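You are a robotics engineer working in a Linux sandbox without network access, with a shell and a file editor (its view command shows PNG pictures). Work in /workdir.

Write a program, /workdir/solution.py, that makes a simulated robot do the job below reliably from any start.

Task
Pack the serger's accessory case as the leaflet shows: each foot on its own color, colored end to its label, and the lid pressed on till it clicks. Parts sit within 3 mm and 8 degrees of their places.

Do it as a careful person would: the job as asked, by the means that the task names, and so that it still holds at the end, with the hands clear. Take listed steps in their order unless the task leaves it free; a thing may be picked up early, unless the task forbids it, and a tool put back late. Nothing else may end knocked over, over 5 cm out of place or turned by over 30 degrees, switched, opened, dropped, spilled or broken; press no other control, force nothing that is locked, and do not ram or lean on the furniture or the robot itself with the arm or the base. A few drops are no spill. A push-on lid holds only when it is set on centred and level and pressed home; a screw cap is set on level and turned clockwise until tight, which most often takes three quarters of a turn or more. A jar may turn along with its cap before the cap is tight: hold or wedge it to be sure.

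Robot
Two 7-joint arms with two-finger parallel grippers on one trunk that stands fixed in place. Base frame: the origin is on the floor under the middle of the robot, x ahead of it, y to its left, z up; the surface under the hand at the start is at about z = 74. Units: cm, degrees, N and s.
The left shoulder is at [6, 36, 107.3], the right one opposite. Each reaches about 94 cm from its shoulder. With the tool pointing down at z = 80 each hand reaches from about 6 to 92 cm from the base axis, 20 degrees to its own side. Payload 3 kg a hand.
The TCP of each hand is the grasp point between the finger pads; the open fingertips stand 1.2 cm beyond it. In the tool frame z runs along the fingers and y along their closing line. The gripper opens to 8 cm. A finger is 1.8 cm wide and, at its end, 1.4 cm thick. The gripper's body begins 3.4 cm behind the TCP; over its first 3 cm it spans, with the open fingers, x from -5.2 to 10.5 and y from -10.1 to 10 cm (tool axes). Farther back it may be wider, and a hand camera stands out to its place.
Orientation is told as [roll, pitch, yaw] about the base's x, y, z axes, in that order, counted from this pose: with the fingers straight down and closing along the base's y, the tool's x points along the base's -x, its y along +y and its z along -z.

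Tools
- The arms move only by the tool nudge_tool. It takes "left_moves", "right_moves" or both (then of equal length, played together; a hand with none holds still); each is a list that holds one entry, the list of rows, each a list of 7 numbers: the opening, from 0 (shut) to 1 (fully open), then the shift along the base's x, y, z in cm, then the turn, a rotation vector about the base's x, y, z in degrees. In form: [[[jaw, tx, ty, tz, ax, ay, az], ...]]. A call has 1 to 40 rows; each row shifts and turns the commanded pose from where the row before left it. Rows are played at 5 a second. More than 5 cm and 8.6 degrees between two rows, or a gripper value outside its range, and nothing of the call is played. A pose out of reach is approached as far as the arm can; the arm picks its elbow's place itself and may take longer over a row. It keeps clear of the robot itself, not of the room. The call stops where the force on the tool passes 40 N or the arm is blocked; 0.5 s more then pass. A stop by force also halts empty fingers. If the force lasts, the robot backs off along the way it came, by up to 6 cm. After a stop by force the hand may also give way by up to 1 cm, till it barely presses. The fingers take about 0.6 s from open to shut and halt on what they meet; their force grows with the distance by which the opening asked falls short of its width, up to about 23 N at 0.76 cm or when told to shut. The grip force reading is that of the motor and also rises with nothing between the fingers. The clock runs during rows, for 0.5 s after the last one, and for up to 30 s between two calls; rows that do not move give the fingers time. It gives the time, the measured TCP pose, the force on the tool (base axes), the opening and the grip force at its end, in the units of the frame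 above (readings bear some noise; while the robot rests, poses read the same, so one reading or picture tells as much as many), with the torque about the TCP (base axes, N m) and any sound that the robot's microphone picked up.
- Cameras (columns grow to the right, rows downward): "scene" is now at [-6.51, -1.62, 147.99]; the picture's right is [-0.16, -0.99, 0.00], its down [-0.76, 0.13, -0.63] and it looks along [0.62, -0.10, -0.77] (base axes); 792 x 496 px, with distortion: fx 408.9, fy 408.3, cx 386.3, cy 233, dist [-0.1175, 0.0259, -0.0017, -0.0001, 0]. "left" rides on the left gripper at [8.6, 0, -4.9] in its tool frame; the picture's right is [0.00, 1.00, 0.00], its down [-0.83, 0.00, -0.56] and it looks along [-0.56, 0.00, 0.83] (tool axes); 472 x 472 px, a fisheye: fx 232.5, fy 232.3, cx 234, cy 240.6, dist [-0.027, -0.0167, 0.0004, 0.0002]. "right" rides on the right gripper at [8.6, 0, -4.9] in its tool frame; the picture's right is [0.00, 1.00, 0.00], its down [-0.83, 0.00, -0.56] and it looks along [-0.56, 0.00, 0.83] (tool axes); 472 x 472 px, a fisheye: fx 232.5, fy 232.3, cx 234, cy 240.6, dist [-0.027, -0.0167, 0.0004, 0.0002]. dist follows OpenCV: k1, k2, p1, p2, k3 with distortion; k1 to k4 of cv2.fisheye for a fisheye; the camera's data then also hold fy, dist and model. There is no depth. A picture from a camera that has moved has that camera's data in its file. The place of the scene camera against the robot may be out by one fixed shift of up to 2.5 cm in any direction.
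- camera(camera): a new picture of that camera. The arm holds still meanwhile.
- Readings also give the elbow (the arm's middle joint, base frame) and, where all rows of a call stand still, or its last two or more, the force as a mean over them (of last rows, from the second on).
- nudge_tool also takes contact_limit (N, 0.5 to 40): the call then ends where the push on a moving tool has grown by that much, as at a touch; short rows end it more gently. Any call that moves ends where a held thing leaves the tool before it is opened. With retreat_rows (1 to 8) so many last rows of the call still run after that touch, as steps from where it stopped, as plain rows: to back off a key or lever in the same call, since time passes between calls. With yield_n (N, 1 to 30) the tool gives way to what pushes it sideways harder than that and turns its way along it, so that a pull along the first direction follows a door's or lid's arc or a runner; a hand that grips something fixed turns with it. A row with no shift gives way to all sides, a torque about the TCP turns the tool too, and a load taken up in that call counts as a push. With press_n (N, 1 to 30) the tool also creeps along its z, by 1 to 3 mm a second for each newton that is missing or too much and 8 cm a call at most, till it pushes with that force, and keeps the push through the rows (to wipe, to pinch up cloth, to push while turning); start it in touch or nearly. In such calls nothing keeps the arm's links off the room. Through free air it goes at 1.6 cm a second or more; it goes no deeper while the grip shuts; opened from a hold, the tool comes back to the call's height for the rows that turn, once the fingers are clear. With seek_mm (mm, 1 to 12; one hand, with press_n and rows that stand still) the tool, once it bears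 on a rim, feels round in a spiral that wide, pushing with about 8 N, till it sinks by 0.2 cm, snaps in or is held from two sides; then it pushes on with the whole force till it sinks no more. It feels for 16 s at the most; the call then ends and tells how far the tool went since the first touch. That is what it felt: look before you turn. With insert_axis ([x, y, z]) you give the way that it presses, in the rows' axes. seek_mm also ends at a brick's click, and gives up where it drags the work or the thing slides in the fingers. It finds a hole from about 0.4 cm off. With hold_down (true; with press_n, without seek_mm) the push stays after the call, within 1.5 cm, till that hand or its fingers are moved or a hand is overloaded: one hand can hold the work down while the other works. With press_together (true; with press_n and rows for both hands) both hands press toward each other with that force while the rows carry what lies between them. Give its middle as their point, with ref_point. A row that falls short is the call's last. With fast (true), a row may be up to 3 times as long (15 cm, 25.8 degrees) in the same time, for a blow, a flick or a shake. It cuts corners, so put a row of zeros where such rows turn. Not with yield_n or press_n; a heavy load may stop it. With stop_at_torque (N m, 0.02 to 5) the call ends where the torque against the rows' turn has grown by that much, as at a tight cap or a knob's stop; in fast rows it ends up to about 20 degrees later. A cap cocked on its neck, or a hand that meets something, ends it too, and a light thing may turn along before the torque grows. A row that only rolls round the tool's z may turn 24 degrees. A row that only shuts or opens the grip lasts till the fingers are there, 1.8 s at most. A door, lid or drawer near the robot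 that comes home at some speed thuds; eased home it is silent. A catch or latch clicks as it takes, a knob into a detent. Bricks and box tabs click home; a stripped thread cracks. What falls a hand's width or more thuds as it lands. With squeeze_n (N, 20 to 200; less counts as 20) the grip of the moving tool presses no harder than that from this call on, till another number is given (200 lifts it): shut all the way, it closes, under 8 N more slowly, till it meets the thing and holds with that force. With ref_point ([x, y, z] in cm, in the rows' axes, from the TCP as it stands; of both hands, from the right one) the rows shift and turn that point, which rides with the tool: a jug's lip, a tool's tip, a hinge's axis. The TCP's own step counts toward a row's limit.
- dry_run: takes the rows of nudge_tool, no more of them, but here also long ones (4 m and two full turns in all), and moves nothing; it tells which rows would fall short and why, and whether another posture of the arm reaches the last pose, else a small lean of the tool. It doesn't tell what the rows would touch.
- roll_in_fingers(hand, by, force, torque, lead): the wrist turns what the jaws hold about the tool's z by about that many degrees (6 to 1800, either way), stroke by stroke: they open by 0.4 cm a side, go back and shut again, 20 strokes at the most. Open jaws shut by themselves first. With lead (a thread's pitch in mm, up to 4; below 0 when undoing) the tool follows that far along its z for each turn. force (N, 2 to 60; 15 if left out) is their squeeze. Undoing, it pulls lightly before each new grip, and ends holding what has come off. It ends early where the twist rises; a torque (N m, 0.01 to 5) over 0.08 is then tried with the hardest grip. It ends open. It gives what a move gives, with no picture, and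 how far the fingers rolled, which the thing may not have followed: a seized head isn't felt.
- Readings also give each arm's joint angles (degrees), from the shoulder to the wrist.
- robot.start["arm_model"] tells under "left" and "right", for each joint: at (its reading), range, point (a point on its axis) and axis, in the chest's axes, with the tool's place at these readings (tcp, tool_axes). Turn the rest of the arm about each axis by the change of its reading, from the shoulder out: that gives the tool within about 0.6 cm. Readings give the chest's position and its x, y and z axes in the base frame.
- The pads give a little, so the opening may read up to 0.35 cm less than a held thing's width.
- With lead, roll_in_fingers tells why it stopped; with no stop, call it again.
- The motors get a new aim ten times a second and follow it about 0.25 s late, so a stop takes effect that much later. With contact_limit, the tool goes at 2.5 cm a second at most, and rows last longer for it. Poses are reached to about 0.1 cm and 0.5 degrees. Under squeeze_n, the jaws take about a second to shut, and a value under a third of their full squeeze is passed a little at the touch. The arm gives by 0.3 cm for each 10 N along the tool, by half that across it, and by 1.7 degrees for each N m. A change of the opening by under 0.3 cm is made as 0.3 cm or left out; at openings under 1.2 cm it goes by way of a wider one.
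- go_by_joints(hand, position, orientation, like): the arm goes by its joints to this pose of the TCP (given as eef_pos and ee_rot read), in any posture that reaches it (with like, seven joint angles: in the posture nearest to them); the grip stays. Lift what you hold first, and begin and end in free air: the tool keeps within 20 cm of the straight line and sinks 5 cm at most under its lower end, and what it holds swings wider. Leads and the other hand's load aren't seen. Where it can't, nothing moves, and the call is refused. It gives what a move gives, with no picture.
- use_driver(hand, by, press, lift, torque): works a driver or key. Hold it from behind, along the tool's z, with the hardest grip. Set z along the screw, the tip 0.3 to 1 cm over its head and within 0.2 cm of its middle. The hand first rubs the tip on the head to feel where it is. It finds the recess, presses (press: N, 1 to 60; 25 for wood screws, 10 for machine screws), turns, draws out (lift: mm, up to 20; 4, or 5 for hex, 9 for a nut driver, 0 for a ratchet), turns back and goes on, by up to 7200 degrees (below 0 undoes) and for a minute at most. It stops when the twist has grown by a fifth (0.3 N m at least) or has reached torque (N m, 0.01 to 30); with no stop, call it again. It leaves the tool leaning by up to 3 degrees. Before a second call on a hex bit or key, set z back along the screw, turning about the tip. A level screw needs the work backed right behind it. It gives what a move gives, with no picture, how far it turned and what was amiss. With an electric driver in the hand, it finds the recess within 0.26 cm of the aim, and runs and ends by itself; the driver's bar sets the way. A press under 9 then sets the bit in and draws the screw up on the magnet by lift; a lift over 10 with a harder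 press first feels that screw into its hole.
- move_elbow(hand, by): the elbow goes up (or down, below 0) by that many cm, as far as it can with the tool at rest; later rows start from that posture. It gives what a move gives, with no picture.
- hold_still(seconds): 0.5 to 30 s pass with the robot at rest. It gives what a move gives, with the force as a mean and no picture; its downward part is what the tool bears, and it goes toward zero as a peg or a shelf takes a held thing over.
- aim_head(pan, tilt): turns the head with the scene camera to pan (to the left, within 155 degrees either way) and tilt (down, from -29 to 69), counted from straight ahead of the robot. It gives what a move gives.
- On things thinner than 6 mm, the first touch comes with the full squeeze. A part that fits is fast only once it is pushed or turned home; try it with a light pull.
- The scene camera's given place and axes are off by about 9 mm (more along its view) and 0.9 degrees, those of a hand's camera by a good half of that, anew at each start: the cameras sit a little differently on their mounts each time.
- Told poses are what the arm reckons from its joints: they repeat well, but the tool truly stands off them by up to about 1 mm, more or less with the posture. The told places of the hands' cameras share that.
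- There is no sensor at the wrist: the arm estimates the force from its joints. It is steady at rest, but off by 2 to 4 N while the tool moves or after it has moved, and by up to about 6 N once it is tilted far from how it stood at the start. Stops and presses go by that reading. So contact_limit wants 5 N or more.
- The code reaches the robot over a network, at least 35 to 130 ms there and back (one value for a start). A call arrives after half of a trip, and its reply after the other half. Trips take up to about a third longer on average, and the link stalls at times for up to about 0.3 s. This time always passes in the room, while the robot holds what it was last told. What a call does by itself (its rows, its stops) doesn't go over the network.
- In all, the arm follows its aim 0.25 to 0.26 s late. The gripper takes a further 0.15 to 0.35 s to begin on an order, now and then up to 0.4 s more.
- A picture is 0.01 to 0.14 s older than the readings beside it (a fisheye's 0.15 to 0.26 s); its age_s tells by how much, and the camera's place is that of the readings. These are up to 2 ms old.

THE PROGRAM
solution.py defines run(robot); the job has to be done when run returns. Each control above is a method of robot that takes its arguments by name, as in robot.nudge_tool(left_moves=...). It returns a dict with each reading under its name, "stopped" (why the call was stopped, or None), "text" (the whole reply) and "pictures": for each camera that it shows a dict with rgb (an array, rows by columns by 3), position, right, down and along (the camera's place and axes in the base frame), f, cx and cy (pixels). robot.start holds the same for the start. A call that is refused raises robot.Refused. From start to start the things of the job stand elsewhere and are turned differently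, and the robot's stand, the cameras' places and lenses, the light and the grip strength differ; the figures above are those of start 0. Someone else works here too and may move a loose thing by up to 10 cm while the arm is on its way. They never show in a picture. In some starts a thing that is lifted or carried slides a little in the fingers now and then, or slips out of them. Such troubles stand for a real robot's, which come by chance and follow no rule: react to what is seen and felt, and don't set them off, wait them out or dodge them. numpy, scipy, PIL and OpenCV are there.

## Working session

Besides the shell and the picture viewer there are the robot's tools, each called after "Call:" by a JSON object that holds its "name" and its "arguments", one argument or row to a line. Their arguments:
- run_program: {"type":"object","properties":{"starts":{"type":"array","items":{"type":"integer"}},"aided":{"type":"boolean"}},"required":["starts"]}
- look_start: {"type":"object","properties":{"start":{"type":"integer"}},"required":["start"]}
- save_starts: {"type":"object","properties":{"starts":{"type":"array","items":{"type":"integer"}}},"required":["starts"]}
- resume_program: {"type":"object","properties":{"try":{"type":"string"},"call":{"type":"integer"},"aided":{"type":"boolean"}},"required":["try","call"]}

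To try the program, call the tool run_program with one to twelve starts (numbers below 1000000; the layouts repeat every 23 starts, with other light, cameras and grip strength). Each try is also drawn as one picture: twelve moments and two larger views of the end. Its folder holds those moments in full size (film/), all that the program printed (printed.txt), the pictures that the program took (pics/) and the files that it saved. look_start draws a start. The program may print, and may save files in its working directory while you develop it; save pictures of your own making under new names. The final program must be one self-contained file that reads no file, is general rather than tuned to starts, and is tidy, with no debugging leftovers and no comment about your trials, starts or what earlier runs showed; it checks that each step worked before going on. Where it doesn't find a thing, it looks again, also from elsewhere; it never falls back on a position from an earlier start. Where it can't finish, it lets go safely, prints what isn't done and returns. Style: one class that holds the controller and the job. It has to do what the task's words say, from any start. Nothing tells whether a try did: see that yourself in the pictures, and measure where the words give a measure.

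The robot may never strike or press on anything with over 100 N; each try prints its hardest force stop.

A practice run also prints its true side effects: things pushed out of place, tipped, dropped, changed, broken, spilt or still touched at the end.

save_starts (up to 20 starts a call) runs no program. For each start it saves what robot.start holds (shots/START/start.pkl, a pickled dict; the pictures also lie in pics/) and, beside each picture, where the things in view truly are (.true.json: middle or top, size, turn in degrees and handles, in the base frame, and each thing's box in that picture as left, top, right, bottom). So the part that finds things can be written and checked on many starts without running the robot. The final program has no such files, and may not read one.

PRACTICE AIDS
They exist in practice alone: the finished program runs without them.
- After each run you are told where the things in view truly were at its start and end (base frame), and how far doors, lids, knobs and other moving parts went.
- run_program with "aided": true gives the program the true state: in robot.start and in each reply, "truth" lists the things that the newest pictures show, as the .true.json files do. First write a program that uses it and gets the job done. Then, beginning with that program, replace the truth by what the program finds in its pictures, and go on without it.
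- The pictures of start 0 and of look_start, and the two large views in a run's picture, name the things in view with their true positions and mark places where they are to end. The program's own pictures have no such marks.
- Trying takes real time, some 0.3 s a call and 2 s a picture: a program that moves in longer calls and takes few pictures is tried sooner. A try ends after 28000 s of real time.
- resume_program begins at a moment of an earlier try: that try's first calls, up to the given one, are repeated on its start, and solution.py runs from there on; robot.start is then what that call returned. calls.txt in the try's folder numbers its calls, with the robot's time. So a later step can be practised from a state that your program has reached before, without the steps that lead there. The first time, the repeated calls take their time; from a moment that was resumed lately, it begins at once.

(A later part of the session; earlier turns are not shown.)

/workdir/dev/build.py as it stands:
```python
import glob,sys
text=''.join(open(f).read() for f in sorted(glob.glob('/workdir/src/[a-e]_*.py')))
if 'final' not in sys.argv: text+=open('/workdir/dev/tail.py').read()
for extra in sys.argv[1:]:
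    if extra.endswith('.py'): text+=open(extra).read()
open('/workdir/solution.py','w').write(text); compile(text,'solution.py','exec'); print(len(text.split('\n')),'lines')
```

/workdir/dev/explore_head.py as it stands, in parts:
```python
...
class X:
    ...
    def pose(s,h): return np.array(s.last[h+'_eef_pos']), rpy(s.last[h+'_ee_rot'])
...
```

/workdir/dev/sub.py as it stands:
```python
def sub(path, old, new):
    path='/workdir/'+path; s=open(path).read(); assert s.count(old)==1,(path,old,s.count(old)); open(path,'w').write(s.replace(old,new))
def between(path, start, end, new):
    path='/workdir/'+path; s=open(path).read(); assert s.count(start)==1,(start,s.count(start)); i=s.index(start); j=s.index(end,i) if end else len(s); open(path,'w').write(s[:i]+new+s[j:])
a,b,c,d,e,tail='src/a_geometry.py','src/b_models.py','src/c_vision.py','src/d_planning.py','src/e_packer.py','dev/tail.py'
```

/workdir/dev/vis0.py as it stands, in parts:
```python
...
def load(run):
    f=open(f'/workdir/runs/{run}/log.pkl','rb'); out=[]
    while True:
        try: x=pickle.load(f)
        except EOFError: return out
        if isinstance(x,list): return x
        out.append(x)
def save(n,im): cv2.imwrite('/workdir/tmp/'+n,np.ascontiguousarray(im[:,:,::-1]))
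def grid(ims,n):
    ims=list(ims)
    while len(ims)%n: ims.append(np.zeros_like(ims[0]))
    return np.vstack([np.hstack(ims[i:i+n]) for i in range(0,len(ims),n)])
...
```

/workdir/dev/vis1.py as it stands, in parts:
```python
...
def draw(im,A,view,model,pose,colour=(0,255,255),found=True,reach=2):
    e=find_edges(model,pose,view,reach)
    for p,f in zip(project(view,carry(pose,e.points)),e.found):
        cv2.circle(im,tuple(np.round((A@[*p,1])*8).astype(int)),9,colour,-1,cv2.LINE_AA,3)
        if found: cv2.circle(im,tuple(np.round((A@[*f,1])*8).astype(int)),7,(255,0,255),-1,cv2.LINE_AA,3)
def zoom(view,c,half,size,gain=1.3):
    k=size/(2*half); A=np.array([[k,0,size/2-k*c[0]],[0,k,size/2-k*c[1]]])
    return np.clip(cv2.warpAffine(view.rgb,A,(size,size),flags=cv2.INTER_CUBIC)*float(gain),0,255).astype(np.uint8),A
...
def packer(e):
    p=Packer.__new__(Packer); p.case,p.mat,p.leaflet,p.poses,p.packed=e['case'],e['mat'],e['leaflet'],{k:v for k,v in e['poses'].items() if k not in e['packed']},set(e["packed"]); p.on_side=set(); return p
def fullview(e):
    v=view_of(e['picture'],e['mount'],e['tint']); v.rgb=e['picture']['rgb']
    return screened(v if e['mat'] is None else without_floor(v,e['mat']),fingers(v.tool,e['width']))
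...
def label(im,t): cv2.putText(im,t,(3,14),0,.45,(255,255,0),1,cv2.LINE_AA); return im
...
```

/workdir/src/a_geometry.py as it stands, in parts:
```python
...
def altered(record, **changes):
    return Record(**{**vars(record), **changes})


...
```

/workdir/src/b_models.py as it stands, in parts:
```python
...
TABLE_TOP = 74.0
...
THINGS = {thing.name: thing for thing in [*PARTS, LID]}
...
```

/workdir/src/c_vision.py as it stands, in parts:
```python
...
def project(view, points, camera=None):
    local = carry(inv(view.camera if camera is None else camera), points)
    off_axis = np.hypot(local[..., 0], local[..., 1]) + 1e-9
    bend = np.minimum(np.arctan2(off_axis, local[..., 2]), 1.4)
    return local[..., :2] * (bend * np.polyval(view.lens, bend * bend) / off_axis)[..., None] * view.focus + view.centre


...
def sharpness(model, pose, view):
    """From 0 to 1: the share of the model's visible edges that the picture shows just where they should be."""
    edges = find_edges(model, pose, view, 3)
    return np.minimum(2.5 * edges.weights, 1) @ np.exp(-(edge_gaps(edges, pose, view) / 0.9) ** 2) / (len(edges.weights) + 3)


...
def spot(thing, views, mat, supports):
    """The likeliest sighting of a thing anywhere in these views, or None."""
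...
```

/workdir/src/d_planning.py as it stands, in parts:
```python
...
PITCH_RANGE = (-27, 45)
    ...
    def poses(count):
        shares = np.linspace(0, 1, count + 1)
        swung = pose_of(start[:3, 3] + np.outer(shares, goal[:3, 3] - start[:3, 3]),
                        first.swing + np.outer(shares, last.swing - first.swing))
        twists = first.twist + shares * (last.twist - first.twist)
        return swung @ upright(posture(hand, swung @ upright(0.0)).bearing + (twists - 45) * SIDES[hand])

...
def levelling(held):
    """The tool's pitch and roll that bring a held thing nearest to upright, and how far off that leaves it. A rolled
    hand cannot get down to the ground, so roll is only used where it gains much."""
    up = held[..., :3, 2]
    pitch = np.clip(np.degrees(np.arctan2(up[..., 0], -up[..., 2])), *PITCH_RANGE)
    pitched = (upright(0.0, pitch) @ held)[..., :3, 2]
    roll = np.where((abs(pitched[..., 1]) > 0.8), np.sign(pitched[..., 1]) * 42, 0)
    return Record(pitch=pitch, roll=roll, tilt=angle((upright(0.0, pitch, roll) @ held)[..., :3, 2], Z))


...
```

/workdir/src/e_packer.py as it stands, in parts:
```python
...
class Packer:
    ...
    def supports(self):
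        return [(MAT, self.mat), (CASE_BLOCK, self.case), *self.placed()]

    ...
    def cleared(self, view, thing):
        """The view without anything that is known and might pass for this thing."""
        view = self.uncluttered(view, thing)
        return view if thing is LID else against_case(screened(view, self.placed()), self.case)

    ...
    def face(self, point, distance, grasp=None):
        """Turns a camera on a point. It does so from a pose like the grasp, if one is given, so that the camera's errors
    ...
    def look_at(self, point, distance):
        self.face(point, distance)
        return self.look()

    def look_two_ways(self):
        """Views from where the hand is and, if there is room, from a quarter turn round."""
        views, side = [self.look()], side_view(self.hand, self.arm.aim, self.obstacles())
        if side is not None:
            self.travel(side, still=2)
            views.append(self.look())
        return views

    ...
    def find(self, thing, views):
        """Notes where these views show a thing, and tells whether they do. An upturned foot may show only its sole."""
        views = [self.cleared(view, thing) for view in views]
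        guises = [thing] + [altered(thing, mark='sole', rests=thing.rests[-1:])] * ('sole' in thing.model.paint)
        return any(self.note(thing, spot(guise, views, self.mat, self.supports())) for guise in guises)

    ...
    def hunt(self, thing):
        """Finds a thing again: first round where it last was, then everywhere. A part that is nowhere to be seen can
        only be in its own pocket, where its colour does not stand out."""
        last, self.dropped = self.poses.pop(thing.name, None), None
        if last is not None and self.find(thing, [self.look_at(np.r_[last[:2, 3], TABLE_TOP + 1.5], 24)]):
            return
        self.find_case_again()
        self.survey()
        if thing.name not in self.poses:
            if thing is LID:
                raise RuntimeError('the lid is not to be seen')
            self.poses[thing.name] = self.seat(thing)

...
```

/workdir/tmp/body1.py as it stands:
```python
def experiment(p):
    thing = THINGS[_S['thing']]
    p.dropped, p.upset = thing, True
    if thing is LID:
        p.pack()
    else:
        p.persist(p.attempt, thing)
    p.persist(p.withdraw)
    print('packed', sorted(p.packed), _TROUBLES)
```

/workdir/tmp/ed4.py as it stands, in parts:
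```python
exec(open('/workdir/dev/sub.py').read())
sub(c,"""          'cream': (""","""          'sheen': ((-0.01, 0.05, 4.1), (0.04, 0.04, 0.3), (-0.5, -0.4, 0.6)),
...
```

Call:
{"name": "resume_program", "arguments": {
  "try": "023_start50",
  "call": 120,
  "aided": true
}}

```text
start 50: the program ran to its end; ended at 763 s after 242 calls; force stops 0; side effects: none; picture: runs/024_start50/film.png
truly, at the start (base frame, cm): accessory case middle [70.9, -9.7, 75.9], turned -91.0 degrees; blind hem foot middle [85.1, 23.7, 75.6], turned -48.0 degrees; elastic foot middle [83.1, 32.5, 74.7], turned 156.0 degrees; piping foot middle [60.3, 28.4, 75.2], turned -159.0 degrees; beading foot middle [92.7, 24.2, 75.3], turned -112.0 degrees; ruffle foot middle [82.4, 14.5, 75.7], turned -152.0 degrees; cording foot middle [74.0, 16.1, 75.7], turned -32.0 degrees; oil bottle middle [58.8, 19.8, 75.2], turned -96.0 degrees; needle case middle [85.7, 0.1, 75.6], turned -96.0 degrees; thimble middle [61.7, 36.2, 75.1], turned 86.0 degrees; looper brush middle [83.9, -19.1, 75.6], turned 83.0 degrees; needle inserter middle [89.5, 12.5, 75.6], turned -131.0 degrees; accessory case lid middle [75.9, -38.8, 77.7], turned 25.0 degrees; accessory board middle [76.1, -9.8, 74.4], turned -91.0 degrees
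truly, at the end (base frame, cm): accessory case middle [70.9, -9.7, 75.9], turned -91.0 degrees; blind hem foot middle [85.1, 23.7, 75.6], turned -48.0 degrees; elastic foot middle [83.1, 32.5, 74.7], turned 156.0 degrees; piping foot middle [49.1, -4.0, 76.2], turned 90.0 degrees; beading foot middle [92.7, 24.2, 75.3], turned -112.0 degrees; ruffle foot middle [82.4, 14.5, 75.7], turned -152.0 degrees; cording foot middle [74.0, 16.1, 75.7], turned -32.0 degrees; oil bottle middle [58.8, 19.8, 75.2], turned -96.0 degrees; needle case middle [85.7, 0.1, 75.6], turned -96.0 degrees; thimble middle [61.7, 36.2, 75.1], turned 86.0 degrees; looper brush middle [83.9, -19.1, 75.6], turned 83.0 degrees; needle inserter middle [89.5, 12.5, 75.6], turned -131.0 degrees; accessory case lid middle [75.9, -38.8, 77.7], turned 25.0 degrees; teal t-shirt middle [74.7, -62.1, 76.8], its own corners (two of the hem, then the upper outer ends) [[68.4, -60.3, 74.2], [71.3, -69.0, 74.2], [74.3, -71.7, 74.1], [70.3, -53.9, 74.1]], the middle of its top edge [84.7, -64.2, 74.2], 20% lying open
packed [] []
```

Call:
{"name": "resume_program", "arguments": {
  "try": "023_start58",
  "call": 139,
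  "aided": true
}}

```text
start 58: the program ran to its end; ended at 751 s after 220 calls; force stops 0; side effects: none; picture: runs/025_start58/film.png
truly, at the start (base frame, cm): accessory case middle [70.3, 3.6, 75.9], turned 88.0 degrees; blind hem foot middle [61.7, 44.2, 74.7], turned -10.0 degrees; elastic foot middle [62.7, 21.4, 75.6], turned 124.0 degrees; piping foot middle [86.0, 38.0, 75.6], turned -13.0 degrees; beading foot middle [58.2, 30.7, 74.8], turned 98.0 degrees; ruffle foot middle [92.9, 35.9, 75.3], turned 46.0 degrees; cording foot middle [71.4, 44.6, 74.8], turned -62.0 degrees; oil bottle middle [73.5, 33.5, 75.7], turned 134.0 degrees; needle case middle [86.6, 10.0, 75.6], turned 27.0 degrees; thimble middle [57.5, 6.7, 75.1], turned -175.0 degrees; looper brush middle [93.1, 22.2, 74.7], turned 82.0 degrees; needle inserter middle [81.9, 31.7, 75.6], turned 87.0 degrees; accessory case lid middle [79.3, -27.9, 77.7], turned 81.0 degrees; accessory board middle [76.2, 1.0, 74.4], turned -90.0 degrees
truly, at the end (base frame, cm): accessory case middle [70.3, 3.6, 75.9], turned 88.0 degrees; blind hem foot middle [61.7, 44.2, 74.7], turned -10.0 degrees; elastic foot middle [62.7, 21.4, 75.6], turned 124.0 degrees; piping foot middle [51.8, 0.1, 76.2], turned -90.0 degrees; beading foot middle [58.2, 30.7, 74.8], turned 98.0 degrees; ruffle foot middle [92.9, 35.9, 75.3], turned 46.0 degrees; cording foot middle [71.4, 44.6, 74.8], turned -62.0 degrees; oil bottle middle [73.5, 33.5, 75.7], turned 134.0 degrees; needle case middle [86.6, 10.0, 75.6], turned 27.0 degrees; thimble middle [57.5, 6.7, 75.1], turned -175.0 degrees; looper brush middle [93.1, 22.2, 74.7], turned 82.0 degrees; needle inserter middle [81.9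, 31.7, 75.6], turned 87.0 degrees; accessory case lid middle [79.3, -27.9, 77.7], turned 81.0 degrees; teal t-shirt middle [74.7, -52.1, 76.8], its own corners (two of the hem, then the upper outer ends) [[68.4, -50.3, 74.2], [71.3, -59.0, 74.2], [74.3, -61.7, 74.1], [70.3, -43.8, 74.1]], the middle of its top edge [84.7, -54.2, 74.2], 20% lying open
packed [] []
```

Call:
{"name": "resume_program", "arguments": {
  "try": "023_start49",
  "call": 640,
  "aided": true
}}

```text
start 49: the program ran to its end; ended at 1365 s after 61 calls; force stops 0; side effects: none; picture: runs/026_start49/film.png
truly, at the start (base frame, cm): accessory case middle [61.0, -4.0, 75.9], turned -90.0 degrees; blind hem foot middle [71.3, 17.7, 75.6], turned -27.0 degrees; elastic foot middle [86.2, 33.7, 74.7], turned -22.0 degrees; piping foot middle [44.3, 27.2, 74.7], turned -44.0 degrees; beading foot middle [66.4, 21.0, 75.7], turned -23.0 degrees; ruffle foot middle [63.6, 32.0, 75.7], turned 96.0 degrees; cording foot middle [86.8, 22.6, 74.8], turned -64.0 degrees; oil bottle middle [45.4, 3.8, 74.8], turned 14.0 degrees; needle case middle [75.7, 6.0, 75.6], turned -95.0 degrees; thimble middle [47.0, 33.1, 75.1], turned -78.0 degrees; looper brush middle [75.6, -13.4, 75.6], turned 83.0 degrees; needle inserter middle [66.4, 41.8, 74.7], turned -124.0 degrees; accessory case lid middle [69.7, -36.7, 77.7], turned 7.0 degrees; accessory board middle [66.2, -4.0, 74.4], turned -90.0 degrees; accessory case leaflet middle [94.3, -8.6, 87.3], turned -91.0 degrees
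truly, at the end (base frame, cm): accessory case middle [61.0, -4.0, 75.9], turned -90.0 degrees; blind hem foot middle [58.1, 5.6, 77.1], turned -90.0 degrees; elastic foot middle [58.0, 1.7, 77.1], turned -90.0 degrees; piping foot middle [58.0, -2.1, 77.1], turned -90.0 degrees; beading foot middle [58.1, -5.9, 77.2], turned -90.0 degrees; ruffle foot middle [58.1, -9.7, 77.2], turned -90.0 degrees; cording foot middle [58.1, -13.5, 77.2], turned -89.0 degrees; oil bottle middle [62.8, 3.2, 77.2], turned -90.0 degrees; needle case middle [62.9, -5.8, 77.1], turned -90.0 degrees; thimble middle [62.9, -12.5, 77.5], turned 89.0 degrees; looper brush middle [66.3, 1.7, 77.1], turned -90.0 degrees; needle inserter middle [66.3, -10.0, 77.1], turned -90.0 degrees; accessory case lid middle [61.0, -4.0, 78.9], turned -90.0 degrees; teal t-shirt middle [64.7, -57.1, 76.8], its own corners (two of the hem, then the upper outer ends) [[58.4, -55.3, 74.2], [61.3, -64.0, 74.2], [64.3, -66.7, 74.1], [60.3, -48.8, 74.1]], the middle of its top edge [74.7, -59.2, 74.2], 20% lying open
packed ['beading foot', 'blind hem foot', 'cording foot', 'elastic foot', 'lid', 'looper brush', 'needle case', 'needle inserter', 'oil bottle', 'piping foot', 'ruffle foot', 'thimble'] []
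```

Call:
{"name": "resume_program", "arguments": {
  "try": "023_start59",
  "call": 566,
  "aided": true
}}

```text
start 59: the program ran to its end; ended at 1106 s after 61 calls; force stops 0; side effects: none; picture: runs/027_start59/film.png
truly, at the start (base frame, cm): accessory case middle [66.0, 1.0, 75.9], turned -90.0 degrees; blind hem foot middle [82.8, 18.8, 75.6], turned -138.0 degrees; elastic foot middle [63.9, 44.7, 74.7], turned -88.0 degrees; piping foot middle [77.5, 19.9, 75.6], turned -164.0 degrees; beading foot middle [54.3, 29.2, 74.9], turned 175.0 degrees; ruffle foot middle [80.3, 40.6, 75.3], turned -142.0 degrees; cording foot middle [68.9, 19.1, 75.7], turned 79.0 degrees; oil bottle middle [66.0, 31.2, 75.7], turned -130.0 degrees; needle case middle [80.7, 11.0, 75.6], turned -95.0 degrees; thimble middle [69.7, 37.2, 76.0], turned -101.0 degrees; looper brush middle [84.8, 8.6, 75.6], turned 100.0 degrees; needle inserter middle [81.0, 32.1, 75.6], turned 44.0 degrees; accessory case lid middle [65.3, -28.6, 77.7], turned -159.0 degrees; accessory board middle [71.2, 1.0, 74.4], turned -90.0 degrees
truly, at the end (base frame, cm): accessory case middle [66.0, 1.0, 75.9], turned -90.0 degrees; blind hem foot middle [63.0, 10.5, 77.1], turned -90.0 degrees; elastic foot middle [63.0, 6.7, 77.1], turned -90.0 degrees; piping foot middle [63.0, 3.0, 77.1], turned -90.0 degrees; beading foot middle [63.1, -0.8, 77.2], turned -90.0 degrees; ruffle foot middle [63.1, -4.6, 77.2], turned -90.0 degrees; cording foot middle [63.1, -8.5, 77.2], turned -90.0 degrees; oil bottle middle [67.9, 8.2, 77.2], turned -90.0 degrees; needle case middle [67.9, -0.7, 77.1], turned -90.0 degrees; thimble middle [67.9, -7.4, 77.5], turned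 -104.0 degrees; looper brush middle [71.3, 6.8, 77.1], turned -89.0 degrees; needle inserter middle [71.4, -5.0, 77.1], turned -90.0 degrees; accessory case lid middle [66.0, 1.0, 78.9], turned -90.0 degrees; teal t-shirt middle [69.7, -52.1, 76.8], its own corners (two of the hem, then the upper outer ends) [[63.4, -50.3, 74.2], [66.3, -59.0, 74.2], [69.3, -61.7, 74.1], [65.3, -43.8, 74.1]], the middle of its top edge [79.7, -54.2, 74.2], 20% lying open
packed ['beading foot', 'blind hem foot', 'cording foot', 'elastic foot', 'lid', 'looper brush', 'needle case', 'needle inserter', 'oil bottle', 'piping foot', 'ruffle foot', 'thimble'] []
```

```bash
cd /workdir; cut -c1-200 runs/024_start50/trace.txt | head -70; echo; cut -c1-200 runs/025_start58/trace.txt | head -50
```

```text
-- piping foot failures 0
   4   242s l find_case_again  (4.3s)
   6   247s l note piping foot None (0.0s)
   6   247s l note piping foot w 3.8 at [ 67.9 -10.   78.4] err [-0.2  -0.03  0.05] dyaw 179.9 tilt 180.0/180 (0.0s)
   6   247s l hunt  (0.8s)
-- piping foot failures 0
   7   247s l choose_plan RELOC ax1 skew 0 pitch -26 roll -0 open 4.2/1.8 str 64.3 tw 102 -> [52. -4.] pitch 45 tw 78 (0.9s)
  11   260s l note piping foot w 4.4 at [68.  -9.9 78.3] err [-0.12  0.01  0.04] dyaw 179.8 tilt 180.0/180 (0.0s)
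  12   260s l choose_plan RELOC ax1 skew 0 pitch -26 roll -0 open 4.2/1.8 str 64.3 tw 102 -> [52. -4.] pitch 45 tw 78 (0.8s)
  14   265s l note piping foot w 4.0 at [68.  -9.9 78.3] err [-0.12  0.01  0.04] dyaw 179.8 tilt 180.0/180 (0.0s)
  15   265s l choose_plan RELOC ax1 skew 0 pitch -26 roll -0 open 4.2/1.8 str 64.3 tw 102 -> [52. -4.] pitch 45 tw 78 (0.8s)
      shut 1.74
  19   274s l pick width 1.74/1.78 (0.0s)
-- piping foot failures 0
  25   282s l choose_plan RELOC ax1 skew 1 pitch -27 roll 0 open 4.3/1.8 str 47.5 tw 92 -> [52. -4.] pitch 45 tw -83 (0.8s)
  29   290s l note piping foot w 3.8 at [49.3 -3.9 75.4] err [ 0.1  -0.05  0.04] dyaw 0.0 tilt 180.0/180 (0.0s)
  30   290s l choose_plan RELOC ax1 skew 0 pitch -27 roll -0 open 4.2/1.8 str 46.6 tw 95 -> [49. -4.] pitch 45 tw -80 (0.8s)
  32   295s l note piping foot w 3.9 at [49.3 -3.9 75.4] err [-0.1   0.05  0.04] dyaw -180.0 tilt 180.0/180 (0.0s)
  33   295s l choose_plan RELOC ax1 skew 0 pitch -26 roll -0 open 4.2/1.8 str 46.6 tw 94 -> [49. -4.] pitch 45 tw 80 (0.8s)
      shut 1.74
  37   304s l pick width 1.74/1.78 (0.0s)
  39   309s l glide stopped [0.02 0.01 0.14] from goal F 3.0 (0.0s)
-- piping foot failures 0
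  43   312s l choose_plan RELOC ax1 skew 1 pitch -27 roll 0 open 4.3/1.8 str 45.5 tw 95 -> [49. -4.] pitch 45 tw -80 (0.8s)
  47   319s l note piping foot w 3.8 at [46.3 -4.  75.4] err [ 0.09 -0.04  0.04] dyaw 0.0 tilt 180.0/180 (0.0s)
  48   319s l choose_plan RELOC ax1 skew 0 pitch -26 roll -0 open 4.2/1.8 str 56.3 tw -96 -> [49. -4.] pitch 45 tw 80 (0.8s)
  50   325s l note piping foot w 3.6 at [46.3 -4.  75.4] err [-0.09  0.04  0.04] dyaw 180.0 tilt 180.0/180 (0.0s)
  51   325s l choose_plan RELOC ax1 skew 0 pitch -27 roll -0 open 4.2/1.8 str 56.5 tw -96 -> [49. -4.] pitch 45 tw -80 (0.8s)
      shut 1.72
  55   334s l pick width 1.72/1.78 (0.0s)
-- piping foot failures 0
  61   342s l choose_plan RELOC ax1 skew 1 pitch -26 roll 0 open 4.2/1.8 str 58.6 tw -97 -> [49. -4.] pitch 45 tw 80 (0.8s)
  65   349s l sight piping foot NOT THERE (1.1s)
  67   352s l note piping foot None (0.0s)
  67   352s l note piping foot w -0.3 at [49.4  6.9 75.5] err [10.8   1.62 -1.45] dyaw -100.1 tilt 180.0/95 (0.0s)
  69   354s l find_case_again  (2.9s)
      joints left [  0. -30.  -7. 156.  -4.  53.  -3.] -> [ -4. -29.  -3. 156.  -2.  53.  -5.] [ 0.    0.03 -0.01] [0.0, 0.0, -0.2] None
  93   395s r note lid w 31.5 at [ 75.9 -38.8  74.9] err [ 0.04 -0.01 -0.03] dyaw 0.1 tilt 0.0/0 (0.0s)
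  93   395s r note looper brush w 10.2 at [ 83.9 -19.1  74.9] err [ 0.02  0.01 -0.09] dyaw -0.2 tilt 0.0/0 (0.0s)
  93   395s r note needle inserter w 8.6 at [89.5 12.6 74.9] err [-0.04 -0.05 -0.02] dyaw -0.4 tilt 0.0/0 (0.0s)
  93   395s r note oil bottle w 6.3 at [59.5 19.7 75.2] err [ 0.09 -0.18  0.03] dyaw 0.2 tilt 90.0/90 (0.0s)
  93   395s r note needle case w 10.2 at [85.6  0.1 74.9] err [-0.    0.07  0.01] dyaw 0.6 tilt 0.0/0 (0.0s)
  93   395s r note piping foot w 0.2 at [49.1 -5.1 74. ] err [ 1.05 -0.1  -1.5 ] dyaw 97.5 tilt 0.0/95 (0.0s)
  93   395s r note piping foot w -0.5 at [83.1 32.4 75.5] err [ 47.16 -15.91  -1.45] dyaw -114.4 tilt 180.0/95 (0.0s)
  93   395s r note elastic foot w 4.7 at [83.1 32.5 74. ] err [-0.02  0.02 -0.01] dyaw 0.0 tilt 0.0/0 (0.0s)
  93   395s r note blind hem foot w 4.6 at [85.3 23.5 74.9] err [ 0.   -0.24  0.03] dyaw -2.8 tilt 0.0/0 (0.0s)
  93   395s r note cording foot w 4.4 at [74.1 16.2 74.9] err [ 0.12  0.01 -0.05] dyaw 0.3 tilt 0.0/0 (0.0s)
  93   395s r note ruffle foot w 5.3 at [82.4 14.6 74.9] err [-0.09 -0.   -0.05] dyaw -0.9 tilt 0.0/0 (0.0s)
  93   395s r note beading foot w 2.5 at [92.5 24.1 74.7] err [ 0.08 -0.12  0.14] dyaw -4.5 tilt 17.1/15 (0.0s)
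  93   395s r note thimble w 2.7 at [61.7 36.2 74. ] err [ 0.02 -0.04  0.  ] dyaw 0.0 tilt 0.0/0 (0.0s)
  93   395s r survey mat [75.98 -9.75 73.98] leaflet [105.14 -12.27  74.  ] true [104.9, -12.2, 87.3] (43.9s)
  93   395s r hunt  (47.5s)
-- piping foot failures 0
  97   432s r check_seat piping foot False err [18.78 -3.59  0.91] dyaw 179.6 tilt 0.0/95 distinct False off [ -0.   -0.5   0.5 -55.5  -1.9   1.5] (0.2s)
  98   432s r choose_plan RELOC ax0 skew 1 pitch 28 roll 0 open 6.8/4.4 str 64.5 tw -15 -> [55. -4.] pitch -27 tw -21 (0.8s)
 102   439s r sight piping foot NOT THERE (1.1s)
 104   442s r note piping foot w 2.2 at [47.6 -3.5 74. ] err [ 1.58 -0.18 -1.5 ] dyaw -10.2 tilt 0.0/95 (0.0s)
 104   442s r hunt  (0.7s)
-- piping foot failures 0
 105   442s r choose_plan direct ax1 skew 0 pitch -0 roll 0 open 4.2/1.8 str 45.3 tw -87 -> [68. -8.] pitch 0 tw 70 (0.2s)
 109   449s r sight piping foot NOT THERE (1.0s)
 111   452s r note piping foot w -0.1 at [49.4 -3.3 75.5] err [ 0.78 -0.06 -1.45] dyaw -106.8 tilt 180.0/95 (0.0s)
 111   452s r note piping foot w 0.9 at [ 46.9 -16.6  75.5] err [ 6.61 10.96 -1.45] dyaw 21.1 tilt 180.0/95 (0.0s)
 113   456s r find_case_again  (5.1s)
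      joints right [-12. -27. -13. 154.  -7.  53. -19.] -> [ -8. -28. -17. 154. -10.  54. -18.] [0.01 0.02 0.05] [0.0, 0.0, 0.0] None
 137   496s l note lid w 31.6 at [ 75.8 -38.8  74.9] err [-0.06  0.04 -0.04] dyaw -0.2 tilt 0.0/0 (0.0s)
 137   496s l note looper brush w 10.0 at [ 83.9 -19.1  74.9] err [ 0.02  0.01 -0.1 ] dyaw -0.0 tilt 0.0/0 (0.0s)
 137   496s l note needle inserter w 8.9 at [89.5 12.5 74.9] err [-0.03 -0.04 -0.02] dyaw -0.5 tilt 0.0/0 (0.0s)
 137   496s l note oil bottle w 6.8 at [59.5 19.6 75.2] err [ 0.14 -0.12  0.03] dyaw -0.1 tilt 90.0/90 (0.0s)
 137   496s l note needle case w 9.3 at [85.6  0.1 74.9] err [ 0.01 -0.07 -0.  ] dyaw 0.1 tilt 0.0/0 (0.0s)

-- piping foot failures 0
   4   268s l find_case_again  (4.0s)
   6   273s l note piping foot None (0.0s)
   6   273s l note piping foot w 3.8 at [74.1  0.3 78.4] err [-0.07 -0.05  0.05] dyaw -0.2 tilt 180.0/180 (0.0s)
   6   273s l hunt  (0.6s)
-- piping foot failures 0
      joints left [-27. -31.  21. 156.  13.  54. -16.] -> [ -4. -30.  -2. 156.  -1.  54.  -6.] [ 0.03 -0.04  0.  ] [-0.1, 0.1, -0.2] None
   9   282s r choose_plan RELOC ax1 skew 0 pitch -26 roll -0 open 4.2/1.8 str 64.1 tw 99 -> [55.  0.] pitch 45 tw -88 (0.8s)
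  13   290s r note piping foot w 3.0 at [74.2  0.2 78.4] err [-0.07  0.06  0.05] dyaw 179.7 tilt 180.0/180 (0.0s)
  14   290s r choose_plan RELOC ax1 skew 0 pitch -27 roll -0 open 4.2/1.8 str 64.0 tw 99 -> [52.  0.] pitch 45 tw 76 (0.8s)
  16   296s r note piping foot w 2.3 at [74.2  0.2 78.4] err [-0.07  0.06  0.05] dyaw 179.6 tilt 180.0/180 (0.0s)
  17   296s r choose_plan RELOC ax1 skew 0 pitch -27 roll -0 open 4.2/1.8 str 64.1 tw 99 -> [52.  0.] pitch 45 tw 76 (0.8s)
      shut 1.76
  21   305s r pick width 1.76/1.78 (0.0s)
-- piping foot failures 0
  27   313s r choose_plan RELOC ax1 skew 1 pitch -26 roll 0 open 4.2/1.8 str 44.7 tw 89 -> [52.  0.] pitch 45 tw -86 (0.8s)
  31   320s r sight piping foot NOT THERE (1.1s)
  33   323s r note piping foot w -0.1 at [51.1  0.9 74.9] err [ 0.8   0.06 -1.26] dyaw 86.1 tilt 90.0/95 (0.0s)
  33   323s r note piping foot w 1.5 at [ 50.9 -12.5  75.5] err [-4.55 11.74 -1.45] dyaw 154.8 tilt 180.0/95 (0.0s)
  33   323s r hunt  (1.2s)
-- piping foot failures 0
  34   323s r choose_plan RELOC ax1 skew 0 pitch 44 roll -0 open 4.2/1.8 str 39.2 tw -67 -> [ 46. -12.] pitch -27 tw -109 (0.8s)
  38   331s r sight piping foot NOT THERE (1.0s)
  40   334s r note piping foot w 1.6 at [52.1  1.2 74. ] err [ 1.14 -0.04 -1.49] dyaw 74.4 tilt 0.0/95 (0.0s)
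  40   334s r hunt  (0.7s)
-- piping foot failures 0
  41   334s r choose_plan direct ax1 skew 0 pitch -0 roll 0 open 4.2/1.8 str 51.6 tw 9 -> [73.  2.] pitch -0 tw -104 (0.1s)
  45   341s r sight piping foot NOT THERE (1.1s)
  47   344s r note piping foot None (0.0s)
  47   344s r note piping foot w 2.4 at [60.5  1.5 76.3] err [-0.96  8.76 -0.62] dyaw -87.4 tilt 179.1/95 (0.0s)
  47   344s r hunt  (0.9s)
-- piping foot failures 0
  48   344s r choose_plan RELOC ax0 skew 0 pitch 45 roll 1 open 6.8/4.4 str 50.8 tw -95 -> [55.  0.] pitch -27 tw -17 (0.8s)
  52   351s r sight piping foot NOT THERE (1.1s)
  54   354s r note piping foot w -1.5 at [50.7  1.3 76.2] err [0.4  0.9  0.03] dyaw 58.7 tilt 90.0/95 (0.0s)
  54   354s r note piping foot w 1.3 at [ 58.9 -11.4  75.5] err [  7.97 -10.88  -1.45] dyaw -4.6 tilt 180.0/95 (0.0s)
  54   354s r hunt  (1.0s)
-- piping foot failures 0
  55   354s r choose_plan RELOC ax1 skew 1 pitch -27 roll -0 open 4.2/1.8 str 45.2 tw 80 -> [ 55. -12.] pitch 45 tw -100 (0.7s)
  59   363s r sight piping foot NOT THERE (1.0s)
  61   366s r note piping foot w 0.9 at [51.7  1.3 74.9] err [ 1.13  0.4  -1.26] dyaw 109.2 tilt 90.0/95 (0.0s)
  61   366s r note piping foot w 1.3 at [ 53.8 -30.6  75.5] err [-26.25 -16.09  -1.44] dyaw 62.2 tilt 180.0/95 (0.0s)
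  61   366s r hunt  (1.3s)
-- piping foot failures 0
  62   366s r choose_plan RELOC ax1 skew 0 pitch 44 roll -0 open 4.2/1.8 str 51.5 tw 1 -> [ 46. -24.] pitch -27 tw -107 (0.7s)
  66   374s r sight piping foot NOT THERE (1.1s)
  68   377s r note piping foot w 0.3 at [52.   0.6 74.9] err [ 0.36  0.35 -1.26] dyaw 109.3 tilt 90.0/95 (0.0s)
  68   377s r note piping foot w 1.7 at [ 60.4 -37.   76.2] err [37.    8.8  -0.75] dyaw -90.3 tilt 178.1/95 (0.0s)
  68   377s r hunt  (1.3s)
-- piping foot failures 0
```

```bash
cd /workdir && export OMP_NUM_THREADS=1 && cat > tmp/so1.py <<'E'
exec(open('/workdir/dev/vis1.py').read())
L=load('025_start58'); ims=[]
th=THINGS['piping foot']
for e in L:
    if e['call'] in (6,33,47,54,61,68):
        p=packer(e); p.poses.pop(th.name,None); v=fullview(e); vs=[p.cleared(v,th)]
        g=spot(altered(th,mark='sole',rests=[(180,1)]),vs,p.mat,p.supports())
        c=project(v,g.pose[None,:3,3])[0]; im,A=zoom(v,c,90,360); draw(im,A,v,th.model,g.pose,found=False)
        ims.append(label(im,'%d w %.1f sharp %.2f'%(e['call'],g.worth,sharpness(th.model,g.pose,vs[0]))))
save('a.png',grid(ims,3))
E
python3 tmp/so1.py
```

```text
(no output)
```

View /workdir/tmp/a.png

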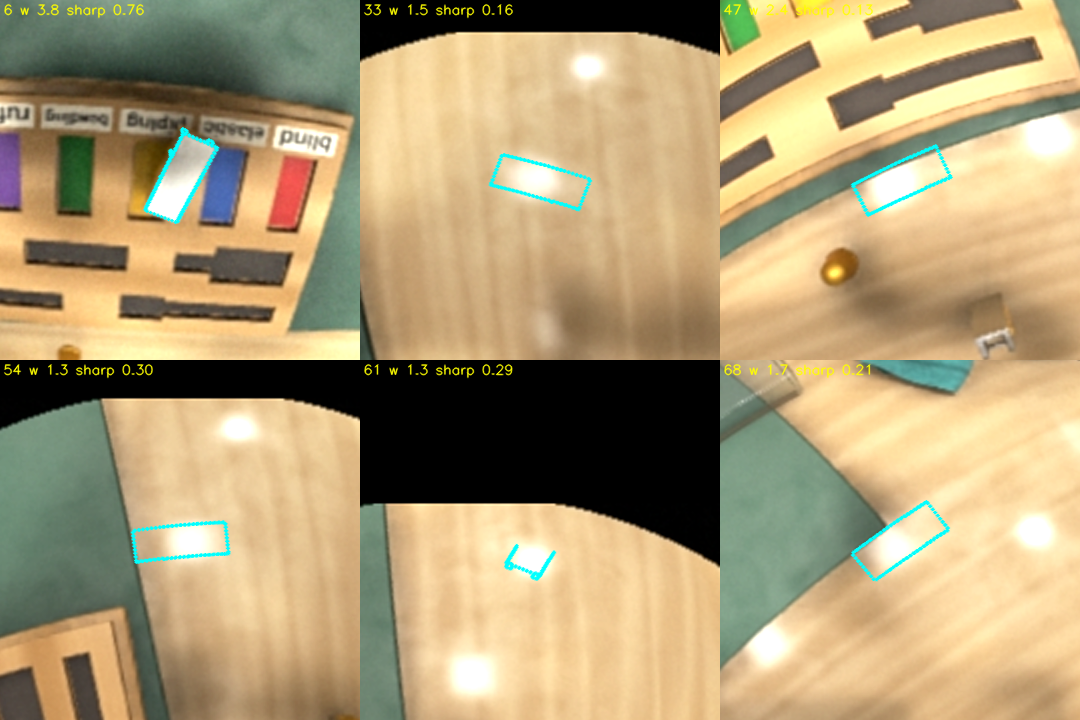

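```bash
cd /workdir && export OMP_NUM_THREADS=1 && cat > tmp/e.py <<'E'
exec(open('/workdir/dev/sub.py').read())
sub(d,'''    """The tool's pitch and roll that bring a held thing nearest to upright, and how far off that leaves it. A rolled
    hand cannot get down to the ground, so roll is only used where it gains much."""
    up = held[..., :3, 2]
    pitch = np.clip(np.degrees(np.arctan2(up[..., 0], -up[..., 2])), *PITCH_RANGE)
''','''    """The tool's pitch and roll that bring a held thing nearest to upright with its length level, and how far off that
    leaves it. A rolled hand cannot get down to the ground, so roll is only used where it gains much."""
    length, up = held[..., :3, 0], held[..., :3, 2]
    by_ends, across = np.arctan2(up[..., 0], -up[..., 2]), np.arctan(length[..., 2] / (length[..., 0] + 1e-9))
    pitch = np.clip(np.degrees(np.where(abs(length[..., 1]) > 0.7, by_ends, across)), *PITCH_RANGE)
''')
sub(e,'''        """Finds a thing again: first round where it last was, then everywhere. A part that is nowhere to be seen can
        only be in its own pocket, where its colour does not stand out."""
        last, self.dropped = self.poses.pop(thing.name, None), None
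        if last is not None and self.find(thing, [self.look_at(np.r_[last[:2, 3], TABLE_TOP + 1.5], 24)]):
            return
''','''        """Finds a thing again: first round where it last was, in two views so that glare does not pass for it, then
        everywhere. A part that is nowhere to be seen can only be in its own pocket, where its colour does not stand out."""
        last, self.dropped = self.poses.pop(thing.name, None), None
        if last is not None:
            self.face(np.r_[last[:2, 3], TABLE_TOP + 1.5], 24)
            if self.find(thing, self.look_two_ways()):
                return
''')
E
python3 tmp/e.py && python3 dev/mkexp.py tmp/body1.py 023_start49:640 023_start59:566 023_start50:119 023_start58:138
```

```text
1703 lines
023_start49 resume at call 640
023_start59 resume at call 566
023_start50 resume at call 120
023_start58 resume at call 139
```

Call:
{"name": "resume_program", "arguments": {
  "try": "023_start50",
  "call": 120,
  "aided": true
}}

```text
start 50: the program ran to its end; ended at 359 s after 71 calls; force stops 0; side effects: none; picture: runs/028_start50/film.png
truly, at the start (base frame, cm): accessory case middle [70.9, -9.7, 75.9], turned -91.0 degrees; blind hem foot middle [85.1, 23.7, 75.6], turned -48.0 degrees; elastic foot middle [83.1, 32.5, 74.7], turned 156.0 degrees; piping foot middle [60.3, 28.4, 75.2], turned -159.0 degrees; beading foot middle [92.7, 24.2, 75.3], turned -112.0 degrees; ruffle foot middle [82.4, 14.5, 75.7], turned -152.0 degrees; cording foot middle [74.0, 16.1, 75.7], turned -32.0 degrees; oil bottle middle [58.8, 19.8, 75.2], turned -96.0 degrees; needle case middle [85.7, 0.1, 75.6], turned -96.0 degrees; thimble middle [61.7, 36.2, 75.1], turned 86.0 degrees; looper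 brush middle [83.9, -19.1, 75.6], turned 83.0 degrees; needle inserter middle [89.5, 12.5, 75.6], turned -131.0 degrees; accessory case lid middle [75.9, -38.8, 77.7], turned 25.0 degrees; accessory board middle [76.1, -9.8, 74.4], turned -91.0 degrees
truly, at the end (base frame, cm): accessory case middle [70.9, -9.7, 75.9], turned -91.0 degrees; blind hem foot middle [85.1, 23.7, 75.6], turned -48.0 degrees; elastic foot middle [83.1, 32.5, 74.7], turned 156.0 degrees; piping foot middle [67.8, -7.8, 77.1], turned -91.0 degrees; beading foot middle [92.7, 24.2, 75.3], turned -112.0 degrees; ruffle foot middle [82.4, 14.5, 75.7], turned -152.0 degrees; cording foot middle [74.0, 16.1, 75.7], turned -32.0 degrees; oil bottle middle [58.8, 19.8, 75.2], turned -96.0 degrees; needle case middle [85.7, 0.1, 75.6], turned -96.0 degrees; thimble middle [61.7, 36.2, 75.1], turned 86.0 degrees; looper brush middle [83.9, -19.1, 75.6], turned 83.0 degrees; needle inserter middle [89.5, 12.5, 75.6], turned -131.0 degrees; accessory case lid middle [75.9, -38.8, 77.7], turned 25.0 degrees; teal t-shirt middle [74.7, -62.1, 76.8], its own corners (two of the hem, then the upper outer ends) [[68.4, -60.3, 74.2], [71.3, -69.0, 74.2], [74.3, -71.7, 74.1], [70.3, -53.9, 74.1]], the middle of its top edge [84.7, -64.2, 74.2], 20% lying open
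packed ['piping foot'] []
```

Call:
{"name": "resume_program", "arguments": {
  "try": "023_start58",
  "call": 139,
  "aided": true
}}

```text
start 58: the program ran to its end; ended at 387 s after 71 calls; force stops 0; side effects: none; picture: runs/029_start58/film.png
truly, at the start (base frame, cm): accessory case middle [70.3, 3.6, 75.9], turned 88.0 degrees; blind hem foot middle [61.7, 44.2, 74.7], turned -10.0 degrees; elastic foot middle [62.7, 21.4, 75.6], turned 124.0 degrees; piping foot middle [86.0, 38.0, 75.6], turned -13.0 degrees; beading foot middle [58.2, 30.7, 74.8], turned 98.0 degrees; ruffle foot middle [92.9, 35.9, 75.3], turned 46.0 degrees; cording foot middle [71.4, 44.6, 74.8], turned -62.0 degrees; oil bottle middle [73.5, 33.5, 75.7], turned 134.0 degrees; needle case middle [86.6, 10.0, 75.6], turned 27.0 degrees; thimble middle [57.5, 6.7, 75.1], turned -175.0 degrees; looper brush middle [93.1, 22.2, 74.7], turned 82.0 degrees; needle inserter middle [81.9, 31.7, 75.6], turned 87.0 degrees; accessory case lid middle [79.3, -27.9, 77.7], turned 81.0 degrees; accessory board middle [76.2, 1.0, 74.4], turned -90.0 degrees
truly, at the end (base frame, cm): accessory case middle [70.3, 3.6, 75.9], turned 88.0 degrees; blind hem foot middle [61.7, 44.2, 74.7], turned -10.0 degrees; elastic foot middle [62.7, 21.4, 75.6], turned 124.0 degrees; piping foot middle [73.3, 1.6, 77.1], turned 87.0 degrees; beading foot middle [58.2, 30.7, 74.8], turned 98.0 degrees; ruffle foot middle [92.9, 35.9, 75.3], turned 46.0 degrees; cording foot middle [71.4, 44.6, 74.8], turned -62.0 degrees; oil bottle middle [73.5, 33.5, 75.7], turned 134.0 degrees; needle case middle [86.6, 10.0, 75.6], turned 27.0 degrees; thimble middle [57.5, 6.7,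 75.1], turned -175.0 degrees; looper brush middle [93.1, 22.2, 74.7], turned 82.0 degrees; needle inserter middle [81.9, 31.7, 75.6], turned 87.0 degrees; accessory case lid middle [79.3, -27.9, 77.7], turned 81.0 degrees; teal t-shirt middle [74.7, -52.1, 76.8], its own corners (two of the hem, then the upper outer ends) [[68.4, -50.3, 74.2], [71.3, -59.0, 74.2], [74.3, -61.7, 74.1], [70.3, -43.8, 74.1]], the middle of its top edge [84.7, -54.2, 74.2], 20% lying open
packed ['piping foot'] []
```

```bash
cd /workdir && rm -rf tmp/src_030 && cp -r src tmp/src_030 && python3 dev/build.py
```

```text
1677 lines
```

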